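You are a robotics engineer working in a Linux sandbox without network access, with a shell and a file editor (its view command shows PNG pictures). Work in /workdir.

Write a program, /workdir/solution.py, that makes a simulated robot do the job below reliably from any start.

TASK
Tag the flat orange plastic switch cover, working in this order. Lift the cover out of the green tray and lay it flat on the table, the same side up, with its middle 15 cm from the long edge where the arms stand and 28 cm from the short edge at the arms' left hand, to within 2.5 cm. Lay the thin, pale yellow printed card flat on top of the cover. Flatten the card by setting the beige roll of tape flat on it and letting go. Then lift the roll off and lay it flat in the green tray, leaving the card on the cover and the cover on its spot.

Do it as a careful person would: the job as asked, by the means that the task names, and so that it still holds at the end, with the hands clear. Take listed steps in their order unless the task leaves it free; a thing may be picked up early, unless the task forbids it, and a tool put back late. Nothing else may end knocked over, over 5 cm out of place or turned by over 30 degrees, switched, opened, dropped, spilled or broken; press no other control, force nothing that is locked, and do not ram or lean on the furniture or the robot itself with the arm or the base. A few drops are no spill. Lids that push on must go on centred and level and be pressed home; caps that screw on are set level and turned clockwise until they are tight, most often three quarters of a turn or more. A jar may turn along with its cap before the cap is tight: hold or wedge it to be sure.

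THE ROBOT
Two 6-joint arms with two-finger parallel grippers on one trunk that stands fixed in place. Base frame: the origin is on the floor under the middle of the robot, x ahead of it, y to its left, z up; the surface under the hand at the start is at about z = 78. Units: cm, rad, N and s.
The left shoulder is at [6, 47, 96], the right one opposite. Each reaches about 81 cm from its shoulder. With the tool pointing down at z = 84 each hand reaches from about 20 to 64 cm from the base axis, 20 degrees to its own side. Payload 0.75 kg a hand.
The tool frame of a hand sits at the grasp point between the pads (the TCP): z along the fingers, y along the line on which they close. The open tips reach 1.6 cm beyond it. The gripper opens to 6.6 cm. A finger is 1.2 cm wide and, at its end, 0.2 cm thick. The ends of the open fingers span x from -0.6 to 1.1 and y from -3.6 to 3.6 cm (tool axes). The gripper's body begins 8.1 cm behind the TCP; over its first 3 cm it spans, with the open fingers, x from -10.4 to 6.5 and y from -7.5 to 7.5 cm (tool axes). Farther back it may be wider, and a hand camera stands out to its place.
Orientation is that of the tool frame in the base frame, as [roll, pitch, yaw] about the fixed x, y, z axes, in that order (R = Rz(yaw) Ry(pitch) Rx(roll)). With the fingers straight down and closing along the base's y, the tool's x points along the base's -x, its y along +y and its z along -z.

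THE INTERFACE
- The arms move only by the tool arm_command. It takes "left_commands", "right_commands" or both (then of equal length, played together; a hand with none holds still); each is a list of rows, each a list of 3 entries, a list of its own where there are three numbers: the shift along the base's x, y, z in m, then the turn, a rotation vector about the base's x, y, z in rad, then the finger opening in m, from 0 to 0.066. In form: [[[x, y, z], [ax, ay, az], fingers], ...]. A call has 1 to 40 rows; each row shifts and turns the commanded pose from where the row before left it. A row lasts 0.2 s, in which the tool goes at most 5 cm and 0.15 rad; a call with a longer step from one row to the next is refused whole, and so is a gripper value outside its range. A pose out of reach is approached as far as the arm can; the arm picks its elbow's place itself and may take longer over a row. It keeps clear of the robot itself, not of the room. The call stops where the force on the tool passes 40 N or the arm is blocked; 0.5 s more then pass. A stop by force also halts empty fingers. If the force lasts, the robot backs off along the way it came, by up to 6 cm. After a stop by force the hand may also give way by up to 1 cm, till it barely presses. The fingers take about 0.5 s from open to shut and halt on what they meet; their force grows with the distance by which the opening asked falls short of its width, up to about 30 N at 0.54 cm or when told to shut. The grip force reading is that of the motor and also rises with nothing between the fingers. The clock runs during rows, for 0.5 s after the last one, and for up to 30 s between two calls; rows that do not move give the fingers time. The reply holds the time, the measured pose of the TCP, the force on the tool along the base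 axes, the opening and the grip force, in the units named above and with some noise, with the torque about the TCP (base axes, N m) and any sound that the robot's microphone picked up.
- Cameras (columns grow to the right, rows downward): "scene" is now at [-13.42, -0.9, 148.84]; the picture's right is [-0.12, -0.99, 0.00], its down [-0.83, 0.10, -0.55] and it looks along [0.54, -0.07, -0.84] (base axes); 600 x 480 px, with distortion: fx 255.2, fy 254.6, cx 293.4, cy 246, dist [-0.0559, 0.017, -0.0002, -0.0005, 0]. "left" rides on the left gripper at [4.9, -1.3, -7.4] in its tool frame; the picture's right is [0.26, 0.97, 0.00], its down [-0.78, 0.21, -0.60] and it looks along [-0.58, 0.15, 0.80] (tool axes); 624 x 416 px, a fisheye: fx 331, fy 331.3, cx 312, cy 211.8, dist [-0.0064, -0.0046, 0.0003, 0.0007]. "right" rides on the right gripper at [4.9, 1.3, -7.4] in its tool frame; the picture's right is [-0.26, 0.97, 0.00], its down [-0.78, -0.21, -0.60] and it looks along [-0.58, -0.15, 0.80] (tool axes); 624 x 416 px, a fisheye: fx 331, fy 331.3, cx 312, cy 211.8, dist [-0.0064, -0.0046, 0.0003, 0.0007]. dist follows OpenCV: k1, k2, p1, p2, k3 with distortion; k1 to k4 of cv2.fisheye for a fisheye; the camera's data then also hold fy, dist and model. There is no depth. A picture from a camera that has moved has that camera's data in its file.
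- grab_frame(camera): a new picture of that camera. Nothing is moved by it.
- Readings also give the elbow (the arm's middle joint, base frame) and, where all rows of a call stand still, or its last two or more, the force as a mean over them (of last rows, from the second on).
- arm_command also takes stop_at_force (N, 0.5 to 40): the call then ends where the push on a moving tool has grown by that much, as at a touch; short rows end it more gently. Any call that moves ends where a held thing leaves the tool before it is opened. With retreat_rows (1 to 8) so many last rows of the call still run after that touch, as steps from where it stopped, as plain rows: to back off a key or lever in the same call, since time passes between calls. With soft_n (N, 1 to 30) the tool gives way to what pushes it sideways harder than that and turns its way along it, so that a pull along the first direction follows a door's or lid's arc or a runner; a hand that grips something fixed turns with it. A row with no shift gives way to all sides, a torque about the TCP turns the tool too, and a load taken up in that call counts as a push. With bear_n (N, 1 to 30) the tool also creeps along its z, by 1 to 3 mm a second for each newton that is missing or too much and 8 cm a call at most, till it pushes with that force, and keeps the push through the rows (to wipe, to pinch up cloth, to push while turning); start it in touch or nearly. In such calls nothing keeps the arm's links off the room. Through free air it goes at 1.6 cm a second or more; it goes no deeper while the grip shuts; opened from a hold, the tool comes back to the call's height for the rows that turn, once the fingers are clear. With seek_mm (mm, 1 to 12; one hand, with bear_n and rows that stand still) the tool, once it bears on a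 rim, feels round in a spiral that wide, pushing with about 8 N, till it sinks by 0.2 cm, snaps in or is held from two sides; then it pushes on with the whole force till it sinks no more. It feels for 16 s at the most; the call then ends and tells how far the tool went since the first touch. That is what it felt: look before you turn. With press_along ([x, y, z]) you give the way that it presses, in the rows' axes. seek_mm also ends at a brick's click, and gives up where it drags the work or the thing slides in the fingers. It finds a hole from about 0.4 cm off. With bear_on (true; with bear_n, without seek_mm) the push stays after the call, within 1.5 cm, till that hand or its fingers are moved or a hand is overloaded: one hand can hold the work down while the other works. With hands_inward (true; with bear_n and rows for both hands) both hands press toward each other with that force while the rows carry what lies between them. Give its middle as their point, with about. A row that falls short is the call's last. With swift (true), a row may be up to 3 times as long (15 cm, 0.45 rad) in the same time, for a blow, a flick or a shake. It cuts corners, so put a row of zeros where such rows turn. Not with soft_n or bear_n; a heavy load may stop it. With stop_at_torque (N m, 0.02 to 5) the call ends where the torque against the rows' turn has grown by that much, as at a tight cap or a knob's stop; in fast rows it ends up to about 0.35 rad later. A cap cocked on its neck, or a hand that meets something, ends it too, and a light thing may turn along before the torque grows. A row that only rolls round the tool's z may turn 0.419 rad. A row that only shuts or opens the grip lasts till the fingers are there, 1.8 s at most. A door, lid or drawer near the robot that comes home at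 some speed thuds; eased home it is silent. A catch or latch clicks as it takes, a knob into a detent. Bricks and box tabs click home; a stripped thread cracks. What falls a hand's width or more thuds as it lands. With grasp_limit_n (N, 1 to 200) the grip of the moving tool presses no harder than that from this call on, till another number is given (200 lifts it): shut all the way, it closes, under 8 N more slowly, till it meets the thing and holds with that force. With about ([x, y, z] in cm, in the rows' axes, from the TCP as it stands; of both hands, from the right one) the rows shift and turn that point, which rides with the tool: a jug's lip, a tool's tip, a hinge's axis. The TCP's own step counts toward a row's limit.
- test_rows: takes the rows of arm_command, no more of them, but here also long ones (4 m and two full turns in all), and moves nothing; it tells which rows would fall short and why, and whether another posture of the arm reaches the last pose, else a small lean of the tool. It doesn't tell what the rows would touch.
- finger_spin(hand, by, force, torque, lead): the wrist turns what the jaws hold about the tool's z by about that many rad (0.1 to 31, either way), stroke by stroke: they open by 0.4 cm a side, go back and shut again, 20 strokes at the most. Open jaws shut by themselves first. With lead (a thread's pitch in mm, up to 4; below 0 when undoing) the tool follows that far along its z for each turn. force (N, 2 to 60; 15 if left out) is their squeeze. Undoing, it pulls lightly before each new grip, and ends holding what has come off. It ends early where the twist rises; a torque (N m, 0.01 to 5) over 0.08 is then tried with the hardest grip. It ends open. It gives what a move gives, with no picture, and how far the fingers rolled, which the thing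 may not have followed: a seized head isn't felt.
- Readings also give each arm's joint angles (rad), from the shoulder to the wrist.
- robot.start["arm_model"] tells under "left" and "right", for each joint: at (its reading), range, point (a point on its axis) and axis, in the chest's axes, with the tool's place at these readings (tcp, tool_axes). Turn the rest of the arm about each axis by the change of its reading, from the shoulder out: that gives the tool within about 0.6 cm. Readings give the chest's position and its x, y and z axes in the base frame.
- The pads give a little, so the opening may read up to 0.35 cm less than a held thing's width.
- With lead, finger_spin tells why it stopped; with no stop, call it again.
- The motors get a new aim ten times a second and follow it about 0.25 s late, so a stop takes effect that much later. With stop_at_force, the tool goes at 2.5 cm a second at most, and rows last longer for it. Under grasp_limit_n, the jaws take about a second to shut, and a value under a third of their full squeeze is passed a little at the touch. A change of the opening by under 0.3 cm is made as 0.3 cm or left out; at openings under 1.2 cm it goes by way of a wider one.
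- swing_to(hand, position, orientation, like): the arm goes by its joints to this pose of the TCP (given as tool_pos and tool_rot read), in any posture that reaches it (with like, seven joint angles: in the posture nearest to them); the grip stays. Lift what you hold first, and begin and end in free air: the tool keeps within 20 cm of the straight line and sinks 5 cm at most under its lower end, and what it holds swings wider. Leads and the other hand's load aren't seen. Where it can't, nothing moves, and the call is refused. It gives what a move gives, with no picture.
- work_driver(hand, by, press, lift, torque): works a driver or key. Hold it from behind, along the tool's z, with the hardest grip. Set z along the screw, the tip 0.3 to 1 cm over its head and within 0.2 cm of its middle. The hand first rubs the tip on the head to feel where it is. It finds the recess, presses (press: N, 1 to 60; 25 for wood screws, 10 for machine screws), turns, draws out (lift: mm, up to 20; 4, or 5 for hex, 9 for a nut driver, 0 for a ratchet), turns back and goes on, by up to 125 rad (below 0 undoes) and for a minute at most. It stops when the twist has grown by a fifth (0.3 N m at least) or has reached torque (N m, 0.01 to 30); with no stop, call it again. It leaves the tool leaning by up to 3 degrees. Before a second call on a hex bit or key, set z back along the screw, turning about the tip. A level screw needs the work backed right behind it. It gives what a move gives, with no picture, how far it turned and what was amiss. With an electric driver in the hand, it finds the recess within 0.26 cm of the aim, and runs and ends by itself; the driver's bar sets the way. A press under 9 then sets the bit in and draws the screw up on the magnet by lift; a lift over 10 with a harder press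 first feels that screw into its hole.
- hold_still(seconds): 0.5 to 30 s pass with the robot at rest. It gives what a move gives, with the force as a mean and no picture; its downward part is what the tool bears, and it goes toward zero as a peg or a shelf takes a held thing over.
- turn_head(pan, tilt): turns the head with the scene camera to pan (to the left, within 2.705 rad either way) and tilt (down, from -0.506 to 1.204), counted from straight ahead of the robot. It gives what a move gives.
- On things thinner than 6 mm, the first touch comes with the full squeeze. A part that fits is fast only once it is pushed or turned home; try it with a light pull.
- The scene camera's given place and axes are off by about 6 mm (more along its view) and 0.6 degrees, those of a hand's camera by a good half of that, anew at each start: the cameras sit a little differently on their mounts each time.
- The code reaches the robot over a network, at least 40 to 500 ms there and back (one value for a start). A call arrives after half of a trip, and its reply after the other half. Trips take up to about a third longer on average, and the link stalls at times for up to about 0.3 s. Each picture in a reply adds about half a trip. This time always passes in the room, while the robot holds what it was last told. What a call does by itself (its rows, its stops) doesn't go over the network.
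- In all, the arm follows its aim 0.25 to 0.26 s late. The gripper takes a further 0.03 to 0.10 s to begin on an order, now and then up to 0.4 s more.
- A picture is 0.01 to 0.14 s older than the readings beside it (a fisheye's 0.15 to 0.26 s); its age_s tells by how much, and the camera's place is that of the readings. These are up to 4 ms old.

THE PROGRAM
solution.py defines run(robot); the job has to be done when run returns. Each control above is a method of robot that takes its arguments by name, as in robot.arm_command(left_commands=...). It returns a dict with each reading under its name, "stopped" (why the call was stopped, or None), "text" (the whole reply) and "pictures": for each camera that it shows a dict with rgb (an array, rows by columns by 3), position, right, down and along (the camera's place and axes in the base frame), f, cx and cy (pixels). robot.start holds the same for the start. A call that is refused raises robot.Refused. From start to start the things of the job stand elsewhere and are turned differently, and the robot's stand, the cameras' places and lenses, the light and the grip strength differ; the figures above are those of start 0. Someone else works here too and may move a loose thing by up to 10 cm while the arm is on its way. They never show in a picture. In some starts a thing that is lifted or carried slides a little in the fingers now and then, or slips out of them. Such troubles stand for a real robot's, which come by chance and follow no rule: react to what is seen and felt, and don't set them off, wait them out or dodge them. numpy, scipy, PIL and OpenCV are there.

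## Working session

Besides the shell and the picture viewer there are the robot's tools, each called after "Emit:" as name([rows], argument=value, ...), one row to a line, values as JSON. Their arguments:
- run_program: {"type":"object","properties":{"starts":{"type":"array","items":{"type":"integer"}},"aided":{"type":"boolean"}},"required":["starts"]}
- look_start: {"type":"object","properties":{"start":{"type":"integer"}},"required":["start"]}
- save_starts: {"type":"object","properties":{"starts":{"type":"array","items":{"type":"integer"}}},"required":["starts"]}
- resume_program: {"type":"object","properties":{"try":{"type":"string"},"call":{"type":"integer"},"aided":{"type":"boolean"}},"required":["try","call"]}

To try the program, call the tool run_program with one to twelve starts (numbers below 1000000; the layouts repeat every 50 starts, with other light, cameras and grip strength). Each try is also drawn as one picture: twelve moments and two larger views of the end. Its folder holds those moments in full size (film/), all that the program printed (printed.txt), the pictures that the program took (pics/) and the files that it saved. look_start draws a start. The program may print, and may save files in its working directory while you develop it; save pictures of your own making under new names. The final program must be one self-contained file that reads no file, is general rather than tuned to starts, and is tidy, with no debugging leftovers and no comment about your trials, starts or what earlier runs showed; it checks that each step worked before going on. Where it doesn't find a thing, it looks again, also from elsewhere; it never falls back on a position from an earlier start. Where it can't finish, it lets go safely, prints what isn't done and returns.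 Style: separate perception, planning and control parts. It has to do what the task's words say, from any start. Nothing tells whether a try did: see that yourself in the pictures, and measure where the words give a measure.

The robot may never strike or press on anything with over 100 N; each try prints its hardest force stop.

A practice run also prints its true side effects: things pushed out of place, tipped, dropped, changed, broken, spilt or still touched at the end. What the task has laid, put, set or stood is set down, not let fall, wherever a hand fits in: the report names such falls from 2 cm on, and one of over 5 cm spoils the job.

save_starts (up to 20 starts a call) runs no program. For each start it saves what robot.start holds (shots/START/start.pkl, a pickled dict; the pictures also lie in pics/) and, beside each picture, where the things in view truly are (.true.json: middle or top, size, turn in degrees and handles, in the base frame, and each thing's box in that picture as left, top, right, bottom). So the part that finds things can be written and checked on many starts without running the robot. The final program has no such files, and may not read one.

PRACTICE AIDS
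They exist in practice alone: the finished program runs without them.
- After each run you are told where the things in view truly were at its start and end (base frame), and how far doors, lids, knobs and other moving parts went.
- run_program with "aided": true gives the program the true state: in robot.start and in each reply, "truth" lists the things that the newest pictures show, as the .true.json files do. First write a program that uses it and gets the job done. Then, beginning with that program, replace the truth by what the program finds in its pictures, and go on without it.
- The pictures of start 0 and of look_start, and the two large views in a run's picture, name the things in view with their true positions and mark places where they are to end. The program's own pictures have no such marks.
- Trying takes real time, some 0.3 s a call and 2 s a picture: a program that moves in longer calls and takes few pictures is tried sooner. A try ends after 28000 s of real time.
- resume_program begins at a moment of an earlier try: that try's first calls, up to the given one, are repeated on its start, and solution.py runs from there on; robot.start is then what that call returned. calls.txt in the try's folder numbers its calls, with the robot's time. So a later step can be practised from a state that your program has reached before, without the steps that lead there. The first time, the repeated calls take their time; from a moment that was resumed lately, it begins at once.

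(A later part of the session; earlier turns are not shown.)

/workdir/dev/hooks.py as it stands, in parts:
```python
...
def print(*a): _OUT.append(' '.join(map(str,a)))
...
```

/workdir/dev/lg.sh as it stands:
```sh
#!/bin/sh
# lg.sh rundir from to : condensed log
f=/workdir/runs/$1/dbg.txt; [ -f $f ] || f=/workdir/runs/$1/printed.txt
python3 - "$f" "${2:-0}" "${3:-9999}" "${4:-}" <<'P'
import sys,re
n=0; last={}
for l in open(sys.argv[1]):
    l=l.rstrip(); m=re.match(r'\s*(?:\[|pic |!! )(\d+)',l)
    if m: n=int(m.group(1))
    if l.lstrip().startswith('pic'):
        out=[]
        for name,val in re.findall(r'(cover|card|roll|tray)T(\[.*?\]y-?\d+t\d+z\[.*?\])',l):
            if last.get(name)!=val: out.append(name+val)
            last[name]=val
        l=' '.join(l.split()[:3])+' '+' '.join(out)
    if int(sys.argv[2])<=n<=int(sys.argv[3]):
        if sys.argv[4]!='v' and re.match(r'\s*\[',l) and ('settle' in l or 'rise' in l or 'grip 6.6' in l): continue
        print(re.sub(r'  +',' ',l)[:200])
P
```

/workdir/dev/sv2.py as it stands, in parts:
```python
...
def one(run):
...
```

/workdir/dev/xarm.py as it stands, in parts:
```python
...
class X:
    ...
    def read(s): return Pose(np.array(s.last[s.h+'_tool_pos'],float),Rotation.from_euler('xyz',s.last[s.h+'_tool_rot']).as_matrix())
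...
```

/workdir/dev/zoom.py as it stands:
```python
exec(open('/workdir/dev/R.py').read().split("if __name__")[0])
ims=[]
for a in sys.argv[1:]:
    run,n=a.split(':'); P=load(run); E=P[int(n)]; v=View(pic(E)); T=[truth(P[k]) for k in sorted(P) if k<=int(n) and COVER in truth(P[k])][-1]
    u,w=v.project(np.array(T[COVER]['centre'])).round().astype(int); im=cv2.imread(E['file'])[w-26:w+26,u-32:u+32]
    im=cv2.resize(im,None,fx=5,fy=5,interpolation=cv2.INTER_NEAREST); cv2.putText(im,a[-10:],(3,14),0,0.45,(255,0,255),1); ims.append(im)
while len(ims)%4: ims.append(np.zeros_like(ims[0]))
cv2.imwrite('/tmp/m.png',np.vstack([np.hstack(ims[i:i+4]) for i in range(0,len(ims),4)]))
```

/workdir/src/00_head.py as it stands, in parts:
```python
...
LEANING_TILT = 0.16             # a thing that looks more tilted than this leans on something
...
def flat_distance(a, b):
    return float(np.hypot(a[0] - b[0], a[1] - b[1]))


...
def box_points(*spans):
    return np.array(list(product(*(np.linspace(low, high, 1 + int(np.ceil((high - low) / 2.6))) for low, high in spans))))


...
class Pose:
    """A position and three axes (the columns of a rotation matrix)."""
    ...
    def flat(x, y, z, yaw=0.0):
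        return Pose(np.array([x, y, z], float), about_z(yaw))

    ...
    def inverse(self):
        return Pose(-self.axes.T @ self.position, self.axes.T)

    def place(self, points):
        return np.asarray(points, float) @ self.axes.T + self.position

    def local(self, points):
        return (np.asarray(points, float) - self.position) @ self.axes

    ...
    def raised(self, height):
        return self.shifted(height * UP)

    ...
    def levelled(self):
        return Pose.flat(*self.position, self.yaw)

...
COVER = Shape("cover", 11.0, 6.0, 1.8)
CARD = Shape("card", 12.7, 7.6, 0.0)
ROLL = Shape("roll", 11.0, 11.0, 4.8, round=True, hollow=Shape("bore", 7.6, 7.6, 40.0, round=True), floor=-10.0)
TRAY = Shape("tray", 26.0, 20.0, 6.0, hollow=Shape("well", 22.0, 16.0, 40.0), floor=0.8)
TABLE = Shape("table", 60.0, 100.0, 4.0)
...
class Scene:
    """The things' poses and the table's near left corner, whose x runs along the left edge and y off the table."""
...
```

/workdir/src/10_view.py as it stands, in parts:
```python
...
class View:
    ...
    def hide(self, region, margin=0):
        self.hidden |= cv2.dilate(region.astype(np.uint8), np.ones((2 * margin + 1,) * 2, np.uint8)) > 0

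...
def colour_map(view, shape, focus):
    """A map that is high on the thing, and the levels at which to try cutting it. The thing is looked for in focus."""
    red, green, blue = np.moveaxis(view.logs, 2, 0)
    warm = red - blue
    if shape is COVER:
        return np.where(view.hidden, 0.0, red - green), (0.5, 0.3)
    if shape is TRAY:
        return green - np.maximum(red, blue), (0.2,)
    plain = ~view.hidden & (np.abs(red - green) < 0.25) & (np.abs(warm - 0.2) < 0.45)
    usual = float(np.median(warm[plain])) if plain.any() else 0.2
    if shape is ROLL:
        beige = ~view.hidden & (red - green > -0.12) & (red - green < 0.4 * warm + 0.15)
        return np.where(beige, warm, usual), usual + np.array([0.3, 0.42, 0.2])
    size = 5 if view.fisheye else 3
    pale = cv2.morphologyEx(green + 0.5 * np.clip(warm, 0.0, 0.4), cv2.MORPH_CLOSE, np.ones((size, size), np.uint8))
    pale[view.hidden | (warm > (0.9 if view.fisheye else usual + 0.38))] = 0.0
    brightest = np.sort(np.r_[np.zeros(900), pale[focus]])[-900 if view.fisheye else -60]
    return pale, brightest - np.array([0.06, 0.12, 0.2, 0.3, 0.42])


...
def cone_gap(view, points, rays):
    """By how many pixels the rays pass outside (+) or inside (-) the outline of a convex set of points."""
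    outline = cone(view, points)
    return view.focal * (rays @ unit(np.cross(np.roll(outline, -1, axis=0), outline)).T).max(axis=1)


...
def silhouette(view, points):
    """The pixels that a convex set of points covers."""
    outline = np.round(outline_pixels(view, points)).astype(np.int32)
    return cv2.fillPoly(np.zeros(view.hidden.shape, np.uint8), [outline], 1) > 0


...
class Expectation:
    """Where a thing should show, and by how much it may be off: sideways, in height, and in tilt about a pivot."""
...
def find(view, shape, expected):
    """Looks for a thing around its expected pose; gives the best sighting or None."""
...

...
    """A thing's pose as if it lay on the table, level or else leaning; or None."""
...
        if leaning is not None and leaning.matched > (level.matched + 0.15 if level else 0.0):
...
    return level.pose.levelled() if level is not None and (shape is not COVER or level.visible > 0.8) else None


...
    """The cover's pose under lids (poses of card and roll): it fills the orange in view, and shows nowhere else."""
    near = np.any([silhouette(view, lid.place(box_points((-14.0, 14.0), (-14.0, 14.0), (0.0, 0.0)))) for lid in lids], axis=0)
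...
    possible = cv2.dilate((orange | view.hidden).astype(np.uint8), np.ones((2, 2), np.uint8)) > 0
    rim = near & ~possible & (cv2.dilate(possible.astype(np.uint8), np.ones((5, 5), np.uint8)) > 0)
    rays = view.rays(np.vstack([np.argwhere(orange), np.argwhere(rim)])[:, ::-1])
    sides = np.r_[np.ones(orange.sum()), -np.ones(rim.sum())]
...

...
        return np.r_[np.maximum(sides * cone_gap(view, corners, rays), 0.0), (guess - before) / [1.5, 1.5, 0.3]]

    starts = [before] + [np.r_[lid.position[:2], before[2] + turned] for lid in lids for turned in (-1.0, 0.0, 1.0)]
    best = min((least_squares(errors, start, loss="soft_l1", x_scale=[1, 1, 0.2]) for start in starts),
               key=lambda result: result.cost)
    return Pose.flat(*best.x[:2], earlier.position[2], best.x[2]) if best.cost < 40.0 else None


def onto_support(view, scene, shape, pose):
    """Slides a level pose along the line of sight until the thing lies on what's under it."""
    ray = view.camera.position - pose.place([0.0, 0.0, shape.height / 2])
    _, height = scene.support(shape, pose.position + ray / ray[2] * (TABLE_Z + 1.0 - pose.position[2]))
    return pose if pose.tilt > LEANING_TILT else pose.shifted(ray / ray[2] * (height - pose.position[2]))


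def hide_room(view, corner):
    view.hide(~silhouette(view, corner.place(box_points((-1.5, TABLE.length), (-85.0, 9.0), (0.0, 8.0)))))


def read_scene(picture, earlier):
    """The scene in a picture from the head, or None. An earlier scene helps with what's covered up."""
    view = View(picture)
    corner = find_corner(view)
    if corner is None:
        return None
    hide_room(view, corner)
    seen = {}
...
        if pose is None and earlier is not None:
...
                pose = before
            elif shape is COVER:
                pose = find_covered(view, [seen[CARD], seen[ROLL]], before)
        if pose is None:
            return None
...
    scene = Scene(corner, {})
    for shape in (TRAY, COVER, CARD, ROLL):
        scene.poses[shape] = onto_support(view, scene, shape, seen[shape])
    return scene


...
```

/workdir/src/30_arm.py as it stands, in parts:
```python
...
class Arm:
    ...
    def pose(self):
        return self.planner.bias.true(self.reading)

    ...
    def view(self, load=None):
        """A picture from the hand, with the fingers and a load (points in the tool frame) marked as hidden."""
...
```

```bash
cd /workdir; python3 - <<'E'
s=open('src/10_view.py').read()
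a=s.index("def find_anywhere"); b=s.index("def find_covered")
s=s[:a]+'''def find_anywhere(view, shape, corner):
    """A thing's pose as if it lay on the table, level or else leaning; None if it's largely covered or not there."""
    middle = corner @ Pose.flat(25.0, -35.0, 0.0)
    level = find(view, shape, Expectation(middle, 50.0))
    if level is not None and level.visible < (0.8 if shape is COVER else 0.45):
        level = None
    if shape is not TRAY and (level is None or level.matched < 0.85):
        leaning = find(view, shape, Expectation(middle.raised(1.0), 50.0, 0.5, 0.3))
        if leaning and leaning.visible > 0.65 and leaning.matched > max(0.85, level.matched + 0.15 if level else 0.0):
            return leaning.pose if leaning.pose.tilt > LEANING_TILT else leaning.pose.levelled()
    return level and level.pose.levelled()


'''+s[b:]
s=s.replace('''def hide_room(view, corner):
    view.hide(~silhouette(view, corner.place(box_points((-1.5, TABLE.length), (-85.0, 9.0), (0.0, 8.0)))))
''','''def hide_room(view, corner, tray=None):
    """Hides all but the part of the table from its left edge to a little beyond the tray."""
    end = -85.0 if tray is None else corner.local(tray.position)[1] - 13.0
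    view.hide(~silhouette(view, corner.place(box_points((-1.5, TABLE.length), (end, 9.0), (0.0, 8.0)))))
''')
s=s.replace('''        if shape in (ROLL, CARD):
            view.hide(silhouette(view, pose.place(shape.corners)))
''','''        if shape is TRAY:
            hide_room(view, corner, pose)
        else:
            view.hide(silhouette(view, pose.place(shape.corners)))
''')
open('src/10_view.py','w').write(s)
E
python3 dev/sv2.py '010*' '011*' '012*' 2>&1 | tail -40
```

```text
010_start1:105 1.2s cover[-22.9  -2.   -0. ]y48t0/0 card[ 1.5 -0.3 -1.8]y1t0/0
010_start1:127 1.3s cover[-22.9  -2.   -0. ]y48t0/0 card[ 1.5 -0.3 -1.8]y1t0/0 roll[ 1.6 -0.2 -1.8]y0t0/0
010_start1:156 NONE
010_start3:103 0.5s cover[-0.6  0.9 -0. ]y14t0/0 card[ 1.4 -0.2 -1.8]y0t0/0
010_start4:57 NONE
010_start5:4 0.4s cover[ 0.3 -0.8 -0. ]y-1t0/0
010_start5:87 2.5s cover[ 1.5 -0.4 -0. ]y13t0/0 card[ 17.9 -43.9  -1.8]y-28t0/0
011_start1:69 NONE
011_start5:4 0.4s cover[ 0.4 -0.9 -0. ]y-0t0/0
012_start1:72 0.5s cover[-22.7  -1.4  -0. ]y53t0/0 card[ 1.7 -0.3 -1.8]y2t0/0
012_start1:102 1.4s cover[-22.9  -1.4  -0. ]y51t0/0 card[ 1.7 -0.3 -1.8]y2t0/0 roll[ 1.4 -0.2 -1.8]y0t0/0
012_start1:133 0.7s cover[-22.6  -1.6  -0. ]y49t0/0 card[ 1.4 -0.2 -1.8]y1t0/0
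012_start4:75 0.7s card[ 0.1 -0.  -0.1]y0t17/18
012_start5:4 0.3s cover[ 0.4 -0.8 -0. ]y-1t0/0
012_start5:104 0.8s cover[-0.3  0.2 -0. ]y5t0/0 card[ 1.6 -0.1 -1.5]y2t0/13 roll[-0.  -0.1  0.4]y0t14/14
012_start8:99 0.4s cover[-0.2 -0.2 -0. ]y1t0/180
```

```bash
cd /workdir; python3 - <<'E'
s=open('src/10_view.py').read()
a=s.index("def find_covered"); b=s.index("def onto_support")
s=s[:a]+'''def find_covered(view, lids, earlier):
    """The cover's pose under lids (a pixel mask): near an earlier one, filling the orange and showing nowhere else."""
    near = silhouette(view, earlier.place(box_points((-15.0, 15.0), (-13.0, 13.0), (0.0, 0.0))))
    orange = near & (colour_map(view, COVER, near)[0] > 0.5)
    bare = np.argwhere(near & ~orange & ~lids)[::2]
    rays = view.rays(np.vstack([np.argwhere(orange), bare])[:, ::-1])
    sides = np.r_[np.ones(orange.sum()), -np.ones(len(bare))]
    slack = np.where(sides > 0, 0.0, 1.0)       # the cover's shaded foot doesn't look orange
    before = np.r_[earlier.position[:2], earlier.yaw]

    def errors(guess):
        corners = Pose.flat(*guess[:2], earlier.position[2], guess[2]).place(COVER.corners)
        return np.r_[np.maximum(sides * cone_gap(view, corners, rays) - slack, 0.0), (guess - before) / [1.0, 1.0, 0.2]]

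    fits = [least_squares(errors, before + [0.0, 0.0, turned], loss="soft_l1", x_scale=[1, 1, 0.2], max_nfev=30)
            for turned in (-0.7, 0.0, 0.7)]
    best = min(fits, key=lambda fit: fit.cost)
    return Pose.flat(*best.x[:2], earlier.position[2], best.x[2]) if best.cost < 60.0 else None


'''+s[b:]
a=s.index("    seen = {}\n"); b=s.index("    scene = Scene(corner, {})\n    for shape in (TRAY, COVER")
s=s[:a]+'''    seen, lids = {}, np.zeros_like(view.hidden)
    for shape in (TRAY, ROLL, CARD, COVER):
        pose = find_anywhere(view, shape, corner)
        if earlier is not None:
            before = corner @ earlier.corner.inverse() @ earlier.poses[shape]
            if shape is CARD and flat_distance(before.position, seen[ROLL].position) < 9.0:
                pose = pose if pose and flat_distance(pose.position, before.position) < 12.0 else before
            elif shape is COVER and pose is None:
                pose = find_covered(view, lids, before)
        if pose is None:
            return None
        if shape is TRAY:
            hide_room(view, corner, pose)
        else:
            lids |= silhouette(view, pose.place(shape.corners))
            view.hide(lids)
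        seen[shape] = pose
'''+s[b:]
open('src/10_view.py','w').write(s)
E
cat > /tmp/dbg.py <<'E'
exec(open('/workdir/dev/sv2.py').read().split("if __name__")[0])
_ls=least_squares
def least_squares(f,x,**k):
    r=_ls(f,x,**k)
    if len(x)==3 and k.get('max_nfev')==30: print('   ',(r.x-x).round(2),round(r.cost,1),end='')
    return r
for a in sys.argv[1:]: print(a); print('\n'+'\n'.join(one('/workdir/runs/'+a)))
E
THR=0.6 python3 /tmp/dbg.py 010_start1 010_start3 010_start5 011_start1 011_start3 012_start1 012_start3 012_start5| cut -c1-700
```

```text
Traceback (most recent call last):
  File "/tmp/dbg.py", line 1, in <module>
    exec(open('/workdir/dev/sv2.py').read().split("if __name__")[0])
    ~~~~^^^^^^^^^^^^^^^^^^^^^^^^^^^^^^^^^^^^^^^^^^^^^^^^^^^^^^^^^^^^
  File "<string>", line 2
    exec(open('/workdir/dev/R.py').read().split("
                                                ^
SyntaxError: unterminated string literal (detected at line 2)
```

```bash
cd /workdir; sed -i '1s/.*/exec(open("\/workdir\/dev\/sv2.py").read().rsplit("if __name__",1)[0])/' /tmp/dbg.py; THR=0.6 python3 /tmp/dbg.py 010_start1 010_start3 010_start5 011_start1 011_start3 012_start1 012_start3 012_start5| cut -c1-500
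```

```text
010_start1
    [-2.18 -0.14  0.89] 160.5    [-2.12 -0.18  0.19] 160.5    [-2.2  -0.1  -0.51] 160.6    [-0.13  0.35  0.88] 171.1    [-0.16  0.37  0.18] 171.1    [-0.23  0.59 -0.51] 170.9
010_start1:105 NONE
010_start1:127 NONE
010_start1:156 NONE
010_start3
    [ 0.4  -0.05  0.71] 11.6    [ 0.4  -0.05  0.01] 11.6    [ 0.4  -0.05 -0.69] 11.6    [-1.04 -5.07  1.77] 22.1    [-1.04 -5.07  1.07] 22.1    [-0.92 -5.17  0.2 ] 22.5
010_start3:103 0.4s cover[-2.4  2.2 -0. ]y81t0/0 card[ 1.4 -0.2 -1.8]y0t0/0
010_start5
    [ 0.37 -0.01  0.76] 10.6    [0.45 0.1  0.04] 10.6    [ 0.45  0.1  -0.66] 10.6    [-0.08  0.07  0.69] 0.0    [-0.08  0.07 -0.01] 0.0    [ 1.33 -0.18  0.23] 14.6    [0.02 0.14 0.75] 0.6    [0.02 0.14 0.05] 0.6    [-0.07  0.06 -0.62] 0.7
010_start5:4 0.3s cover[ 0.3 -0.8 -0. ]y-1t0/0 card[ 0.6 -0.   0. ]y1t0/0
010_start5:66 0.5s cover[ 0.7 -0.2 -0. ]y2t0/0
010_start5:110 0.6s cover[ 0.6 -0.  -0. ]y4t0/0 roll[ 0.3 -0.7 -0. ]y0t0/0
011_start1
    [-1.92 -2.83  0.68] 151.6    [-1.96 -2.8  -0.02] 151.6    [-1.81 -2.94 -0.73] 151.9
011_start1:69 NONE
011_start3
    [ 0.38 -0.1   0.68] 30.1    [ 0.38 -0.1  -0.02] 30.1    [ 0.38 -0.1  -0.72] 30.1    [-2.09 -1.32  0.71] 19.5    [-2.09 -1.32  0.01] 19.5    [-2.09 -1.32 -0.69] 19.5    [-0.09  0.29  0.65] 0.1    [-0.09  0.29 -0.05] 0.1    [-0.09  0.29 -0.75] 0.1
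011_start3:185 0.5s card[-0.8 -0.2  0. ]y1t0/0
012_start1
    [-1.67  0.27  0.94] 222.2    [-1.59  0.14  0.23] 222.3    [-1.62  0.19 -0.47] 222.3    [-1.91  0.16  0.95] 105.7    [-1.88  0.17  0.25] 105.6    [-1.84  0.16 -0.45] 105.7
012_start1:72 NONE
012_start1:102 NONE
012_start1:133 NONE
012_start3
    [ 0.11 -0.2   0.7 ] 18.6    [ 0.11 -0.2  -0.  ] 18.6    [ 0.11 -0.2  -0.7 ] 18.6    [-0.18  0.39  0.7 ] 3.8    [-0.13  0.31 -0.02] 3.8    [-0.18  0.39 -0.7 ] 3.8    [ 0.02 -2.7  -0.07] 13.1    [ 0.03 -0.09  0.01] 0.0    [ 0.03 -0.09 -0.69] 0.0    [ 0.3  -0.36  0.68] 57.1    [ 0.3  -0.36 -0.02] 57.1    [ 0.07 -0.51 -0.71] 57.2
012_start3:146 0.5s card[ 1.4 -0.  -1.8]y-0t0/0
012_start5
    [ 0.37 -0.28  0.74] 20.4    [ 0.4  -0.21  0.02] 20.2    [ 0.37 -0.28 -0.66] 20.4    [ 2.06 -4.27 -0.43] 10.5    [ 1.03 -1.11  0.1 ] 1.1    [ 0.81 -1.28 -0.46] 1.6
012_start5:4 0.4s cover[ 0.4 -0.8 -0. ]y-1t0/0 card[ 0.7 -0.   0. ]y1t0/0
012_start5:29 0.3s card[0.7 0.1 0. ]y1t0/0
012_start5:104 0.6s card[ 1.6 -0.1 -1.5]y2t0/13 roll[-0.  -0.1  0.4]y0t14/14
```

```bash
cd /workdir; python3 - <<'E'
s=open('src/10_view.py').read()
a=s.index("def hide_room"); b=s.index("def read_scene")
s=s[:a]+'''def hide_room(view, corner, tray=None):
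    """Hides all but the table's left part; once the tray is known, that part ends just beyond it."""
    front, end = (-1.5, -85.0) if tray is None else (0.5, corner.local(tray.position)[1] - 13.0)
    view.hide(~silhouette(view, corner.place(box_points((front, TABLE.length), (end, 9.0), (0.0, 8.0)))))


'''+s[b:]
open('src/10_view.py','w').write(s)
E
THR=0.7 python3 /tmp/dbg.py 010_start1 011_start1 012_start1 | cut -c1-300;  python3 dev/zoom.py 010_start3:103 012_start3:146 012_start3:209 010_start4:57 010_start1:105 010_start1:156 012_start1:133 011_start3:185; dev/lg.sh 010_start3 60 103 | grep pic | cut -c1-150 | tail -4
```

```text
010_start1
    [0.  0.  0.7] 0.0    [0. 0. 0.] 0.0    [ 0.  -0.  -0.7] 0.0    [0.  0.  0.7] 0.0    [0. 0. 0.] 0.0    [-0.  -0.  -0.7] 0.0    [0.37 0.5  0.7 ] 15.3    [ 0.37  0.5  -0.  ] 15.3    [ 0.37  0.5  -0.7 ] 15.3
010_start1:156 1.0s card[ 0.1  0.  -0.1]y1t19/18
011_start1
    [-1.14 -2.45  0.39] 3.1    [-1.14 -2.45 -0.31] 3.1    [-1.14 -2.45 -1.01] 3.1

012_start1
    [-0.  -0.   0.7] 0.0    [0. 0. 0.] 0.0    [ 0.   0.  -0.7] 0.0    [0.  0.  0.7] 0.0    [0. 0. 0.] 0.0    [ 0.   0.  -0.7] 0.0    [0.  0.  0.7] 0.0    [0. 0. 0.] 0.0    [ 0.54 -0.2  -0.1 ] 4.0

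pic 91 left 
 [92 t150] l at[35.66 18.51 81.78] w4.37 pick err[-0.11 0.05 -0.29][0.2 0.2 0.3]
pic 95 left cover[47.4, -9.9, 78.9]y12t0z[78.0, 79.8] card[48.8, -11.3, 79.8]y0t0z[79.8, 79.9] roll[45.3, -2.1, 80.9]y-55t6z[77.8, 84.1]
pic 103 scene cover[47.5, -10.3, 78.9]y12t0z[78.0, 79.8] card[49.0, -11.7, 79.8]y0t0z[79.8, 79.9] roll[45.6, -2.4, 80.4]y-55t0z[78.0, 82.8]
```

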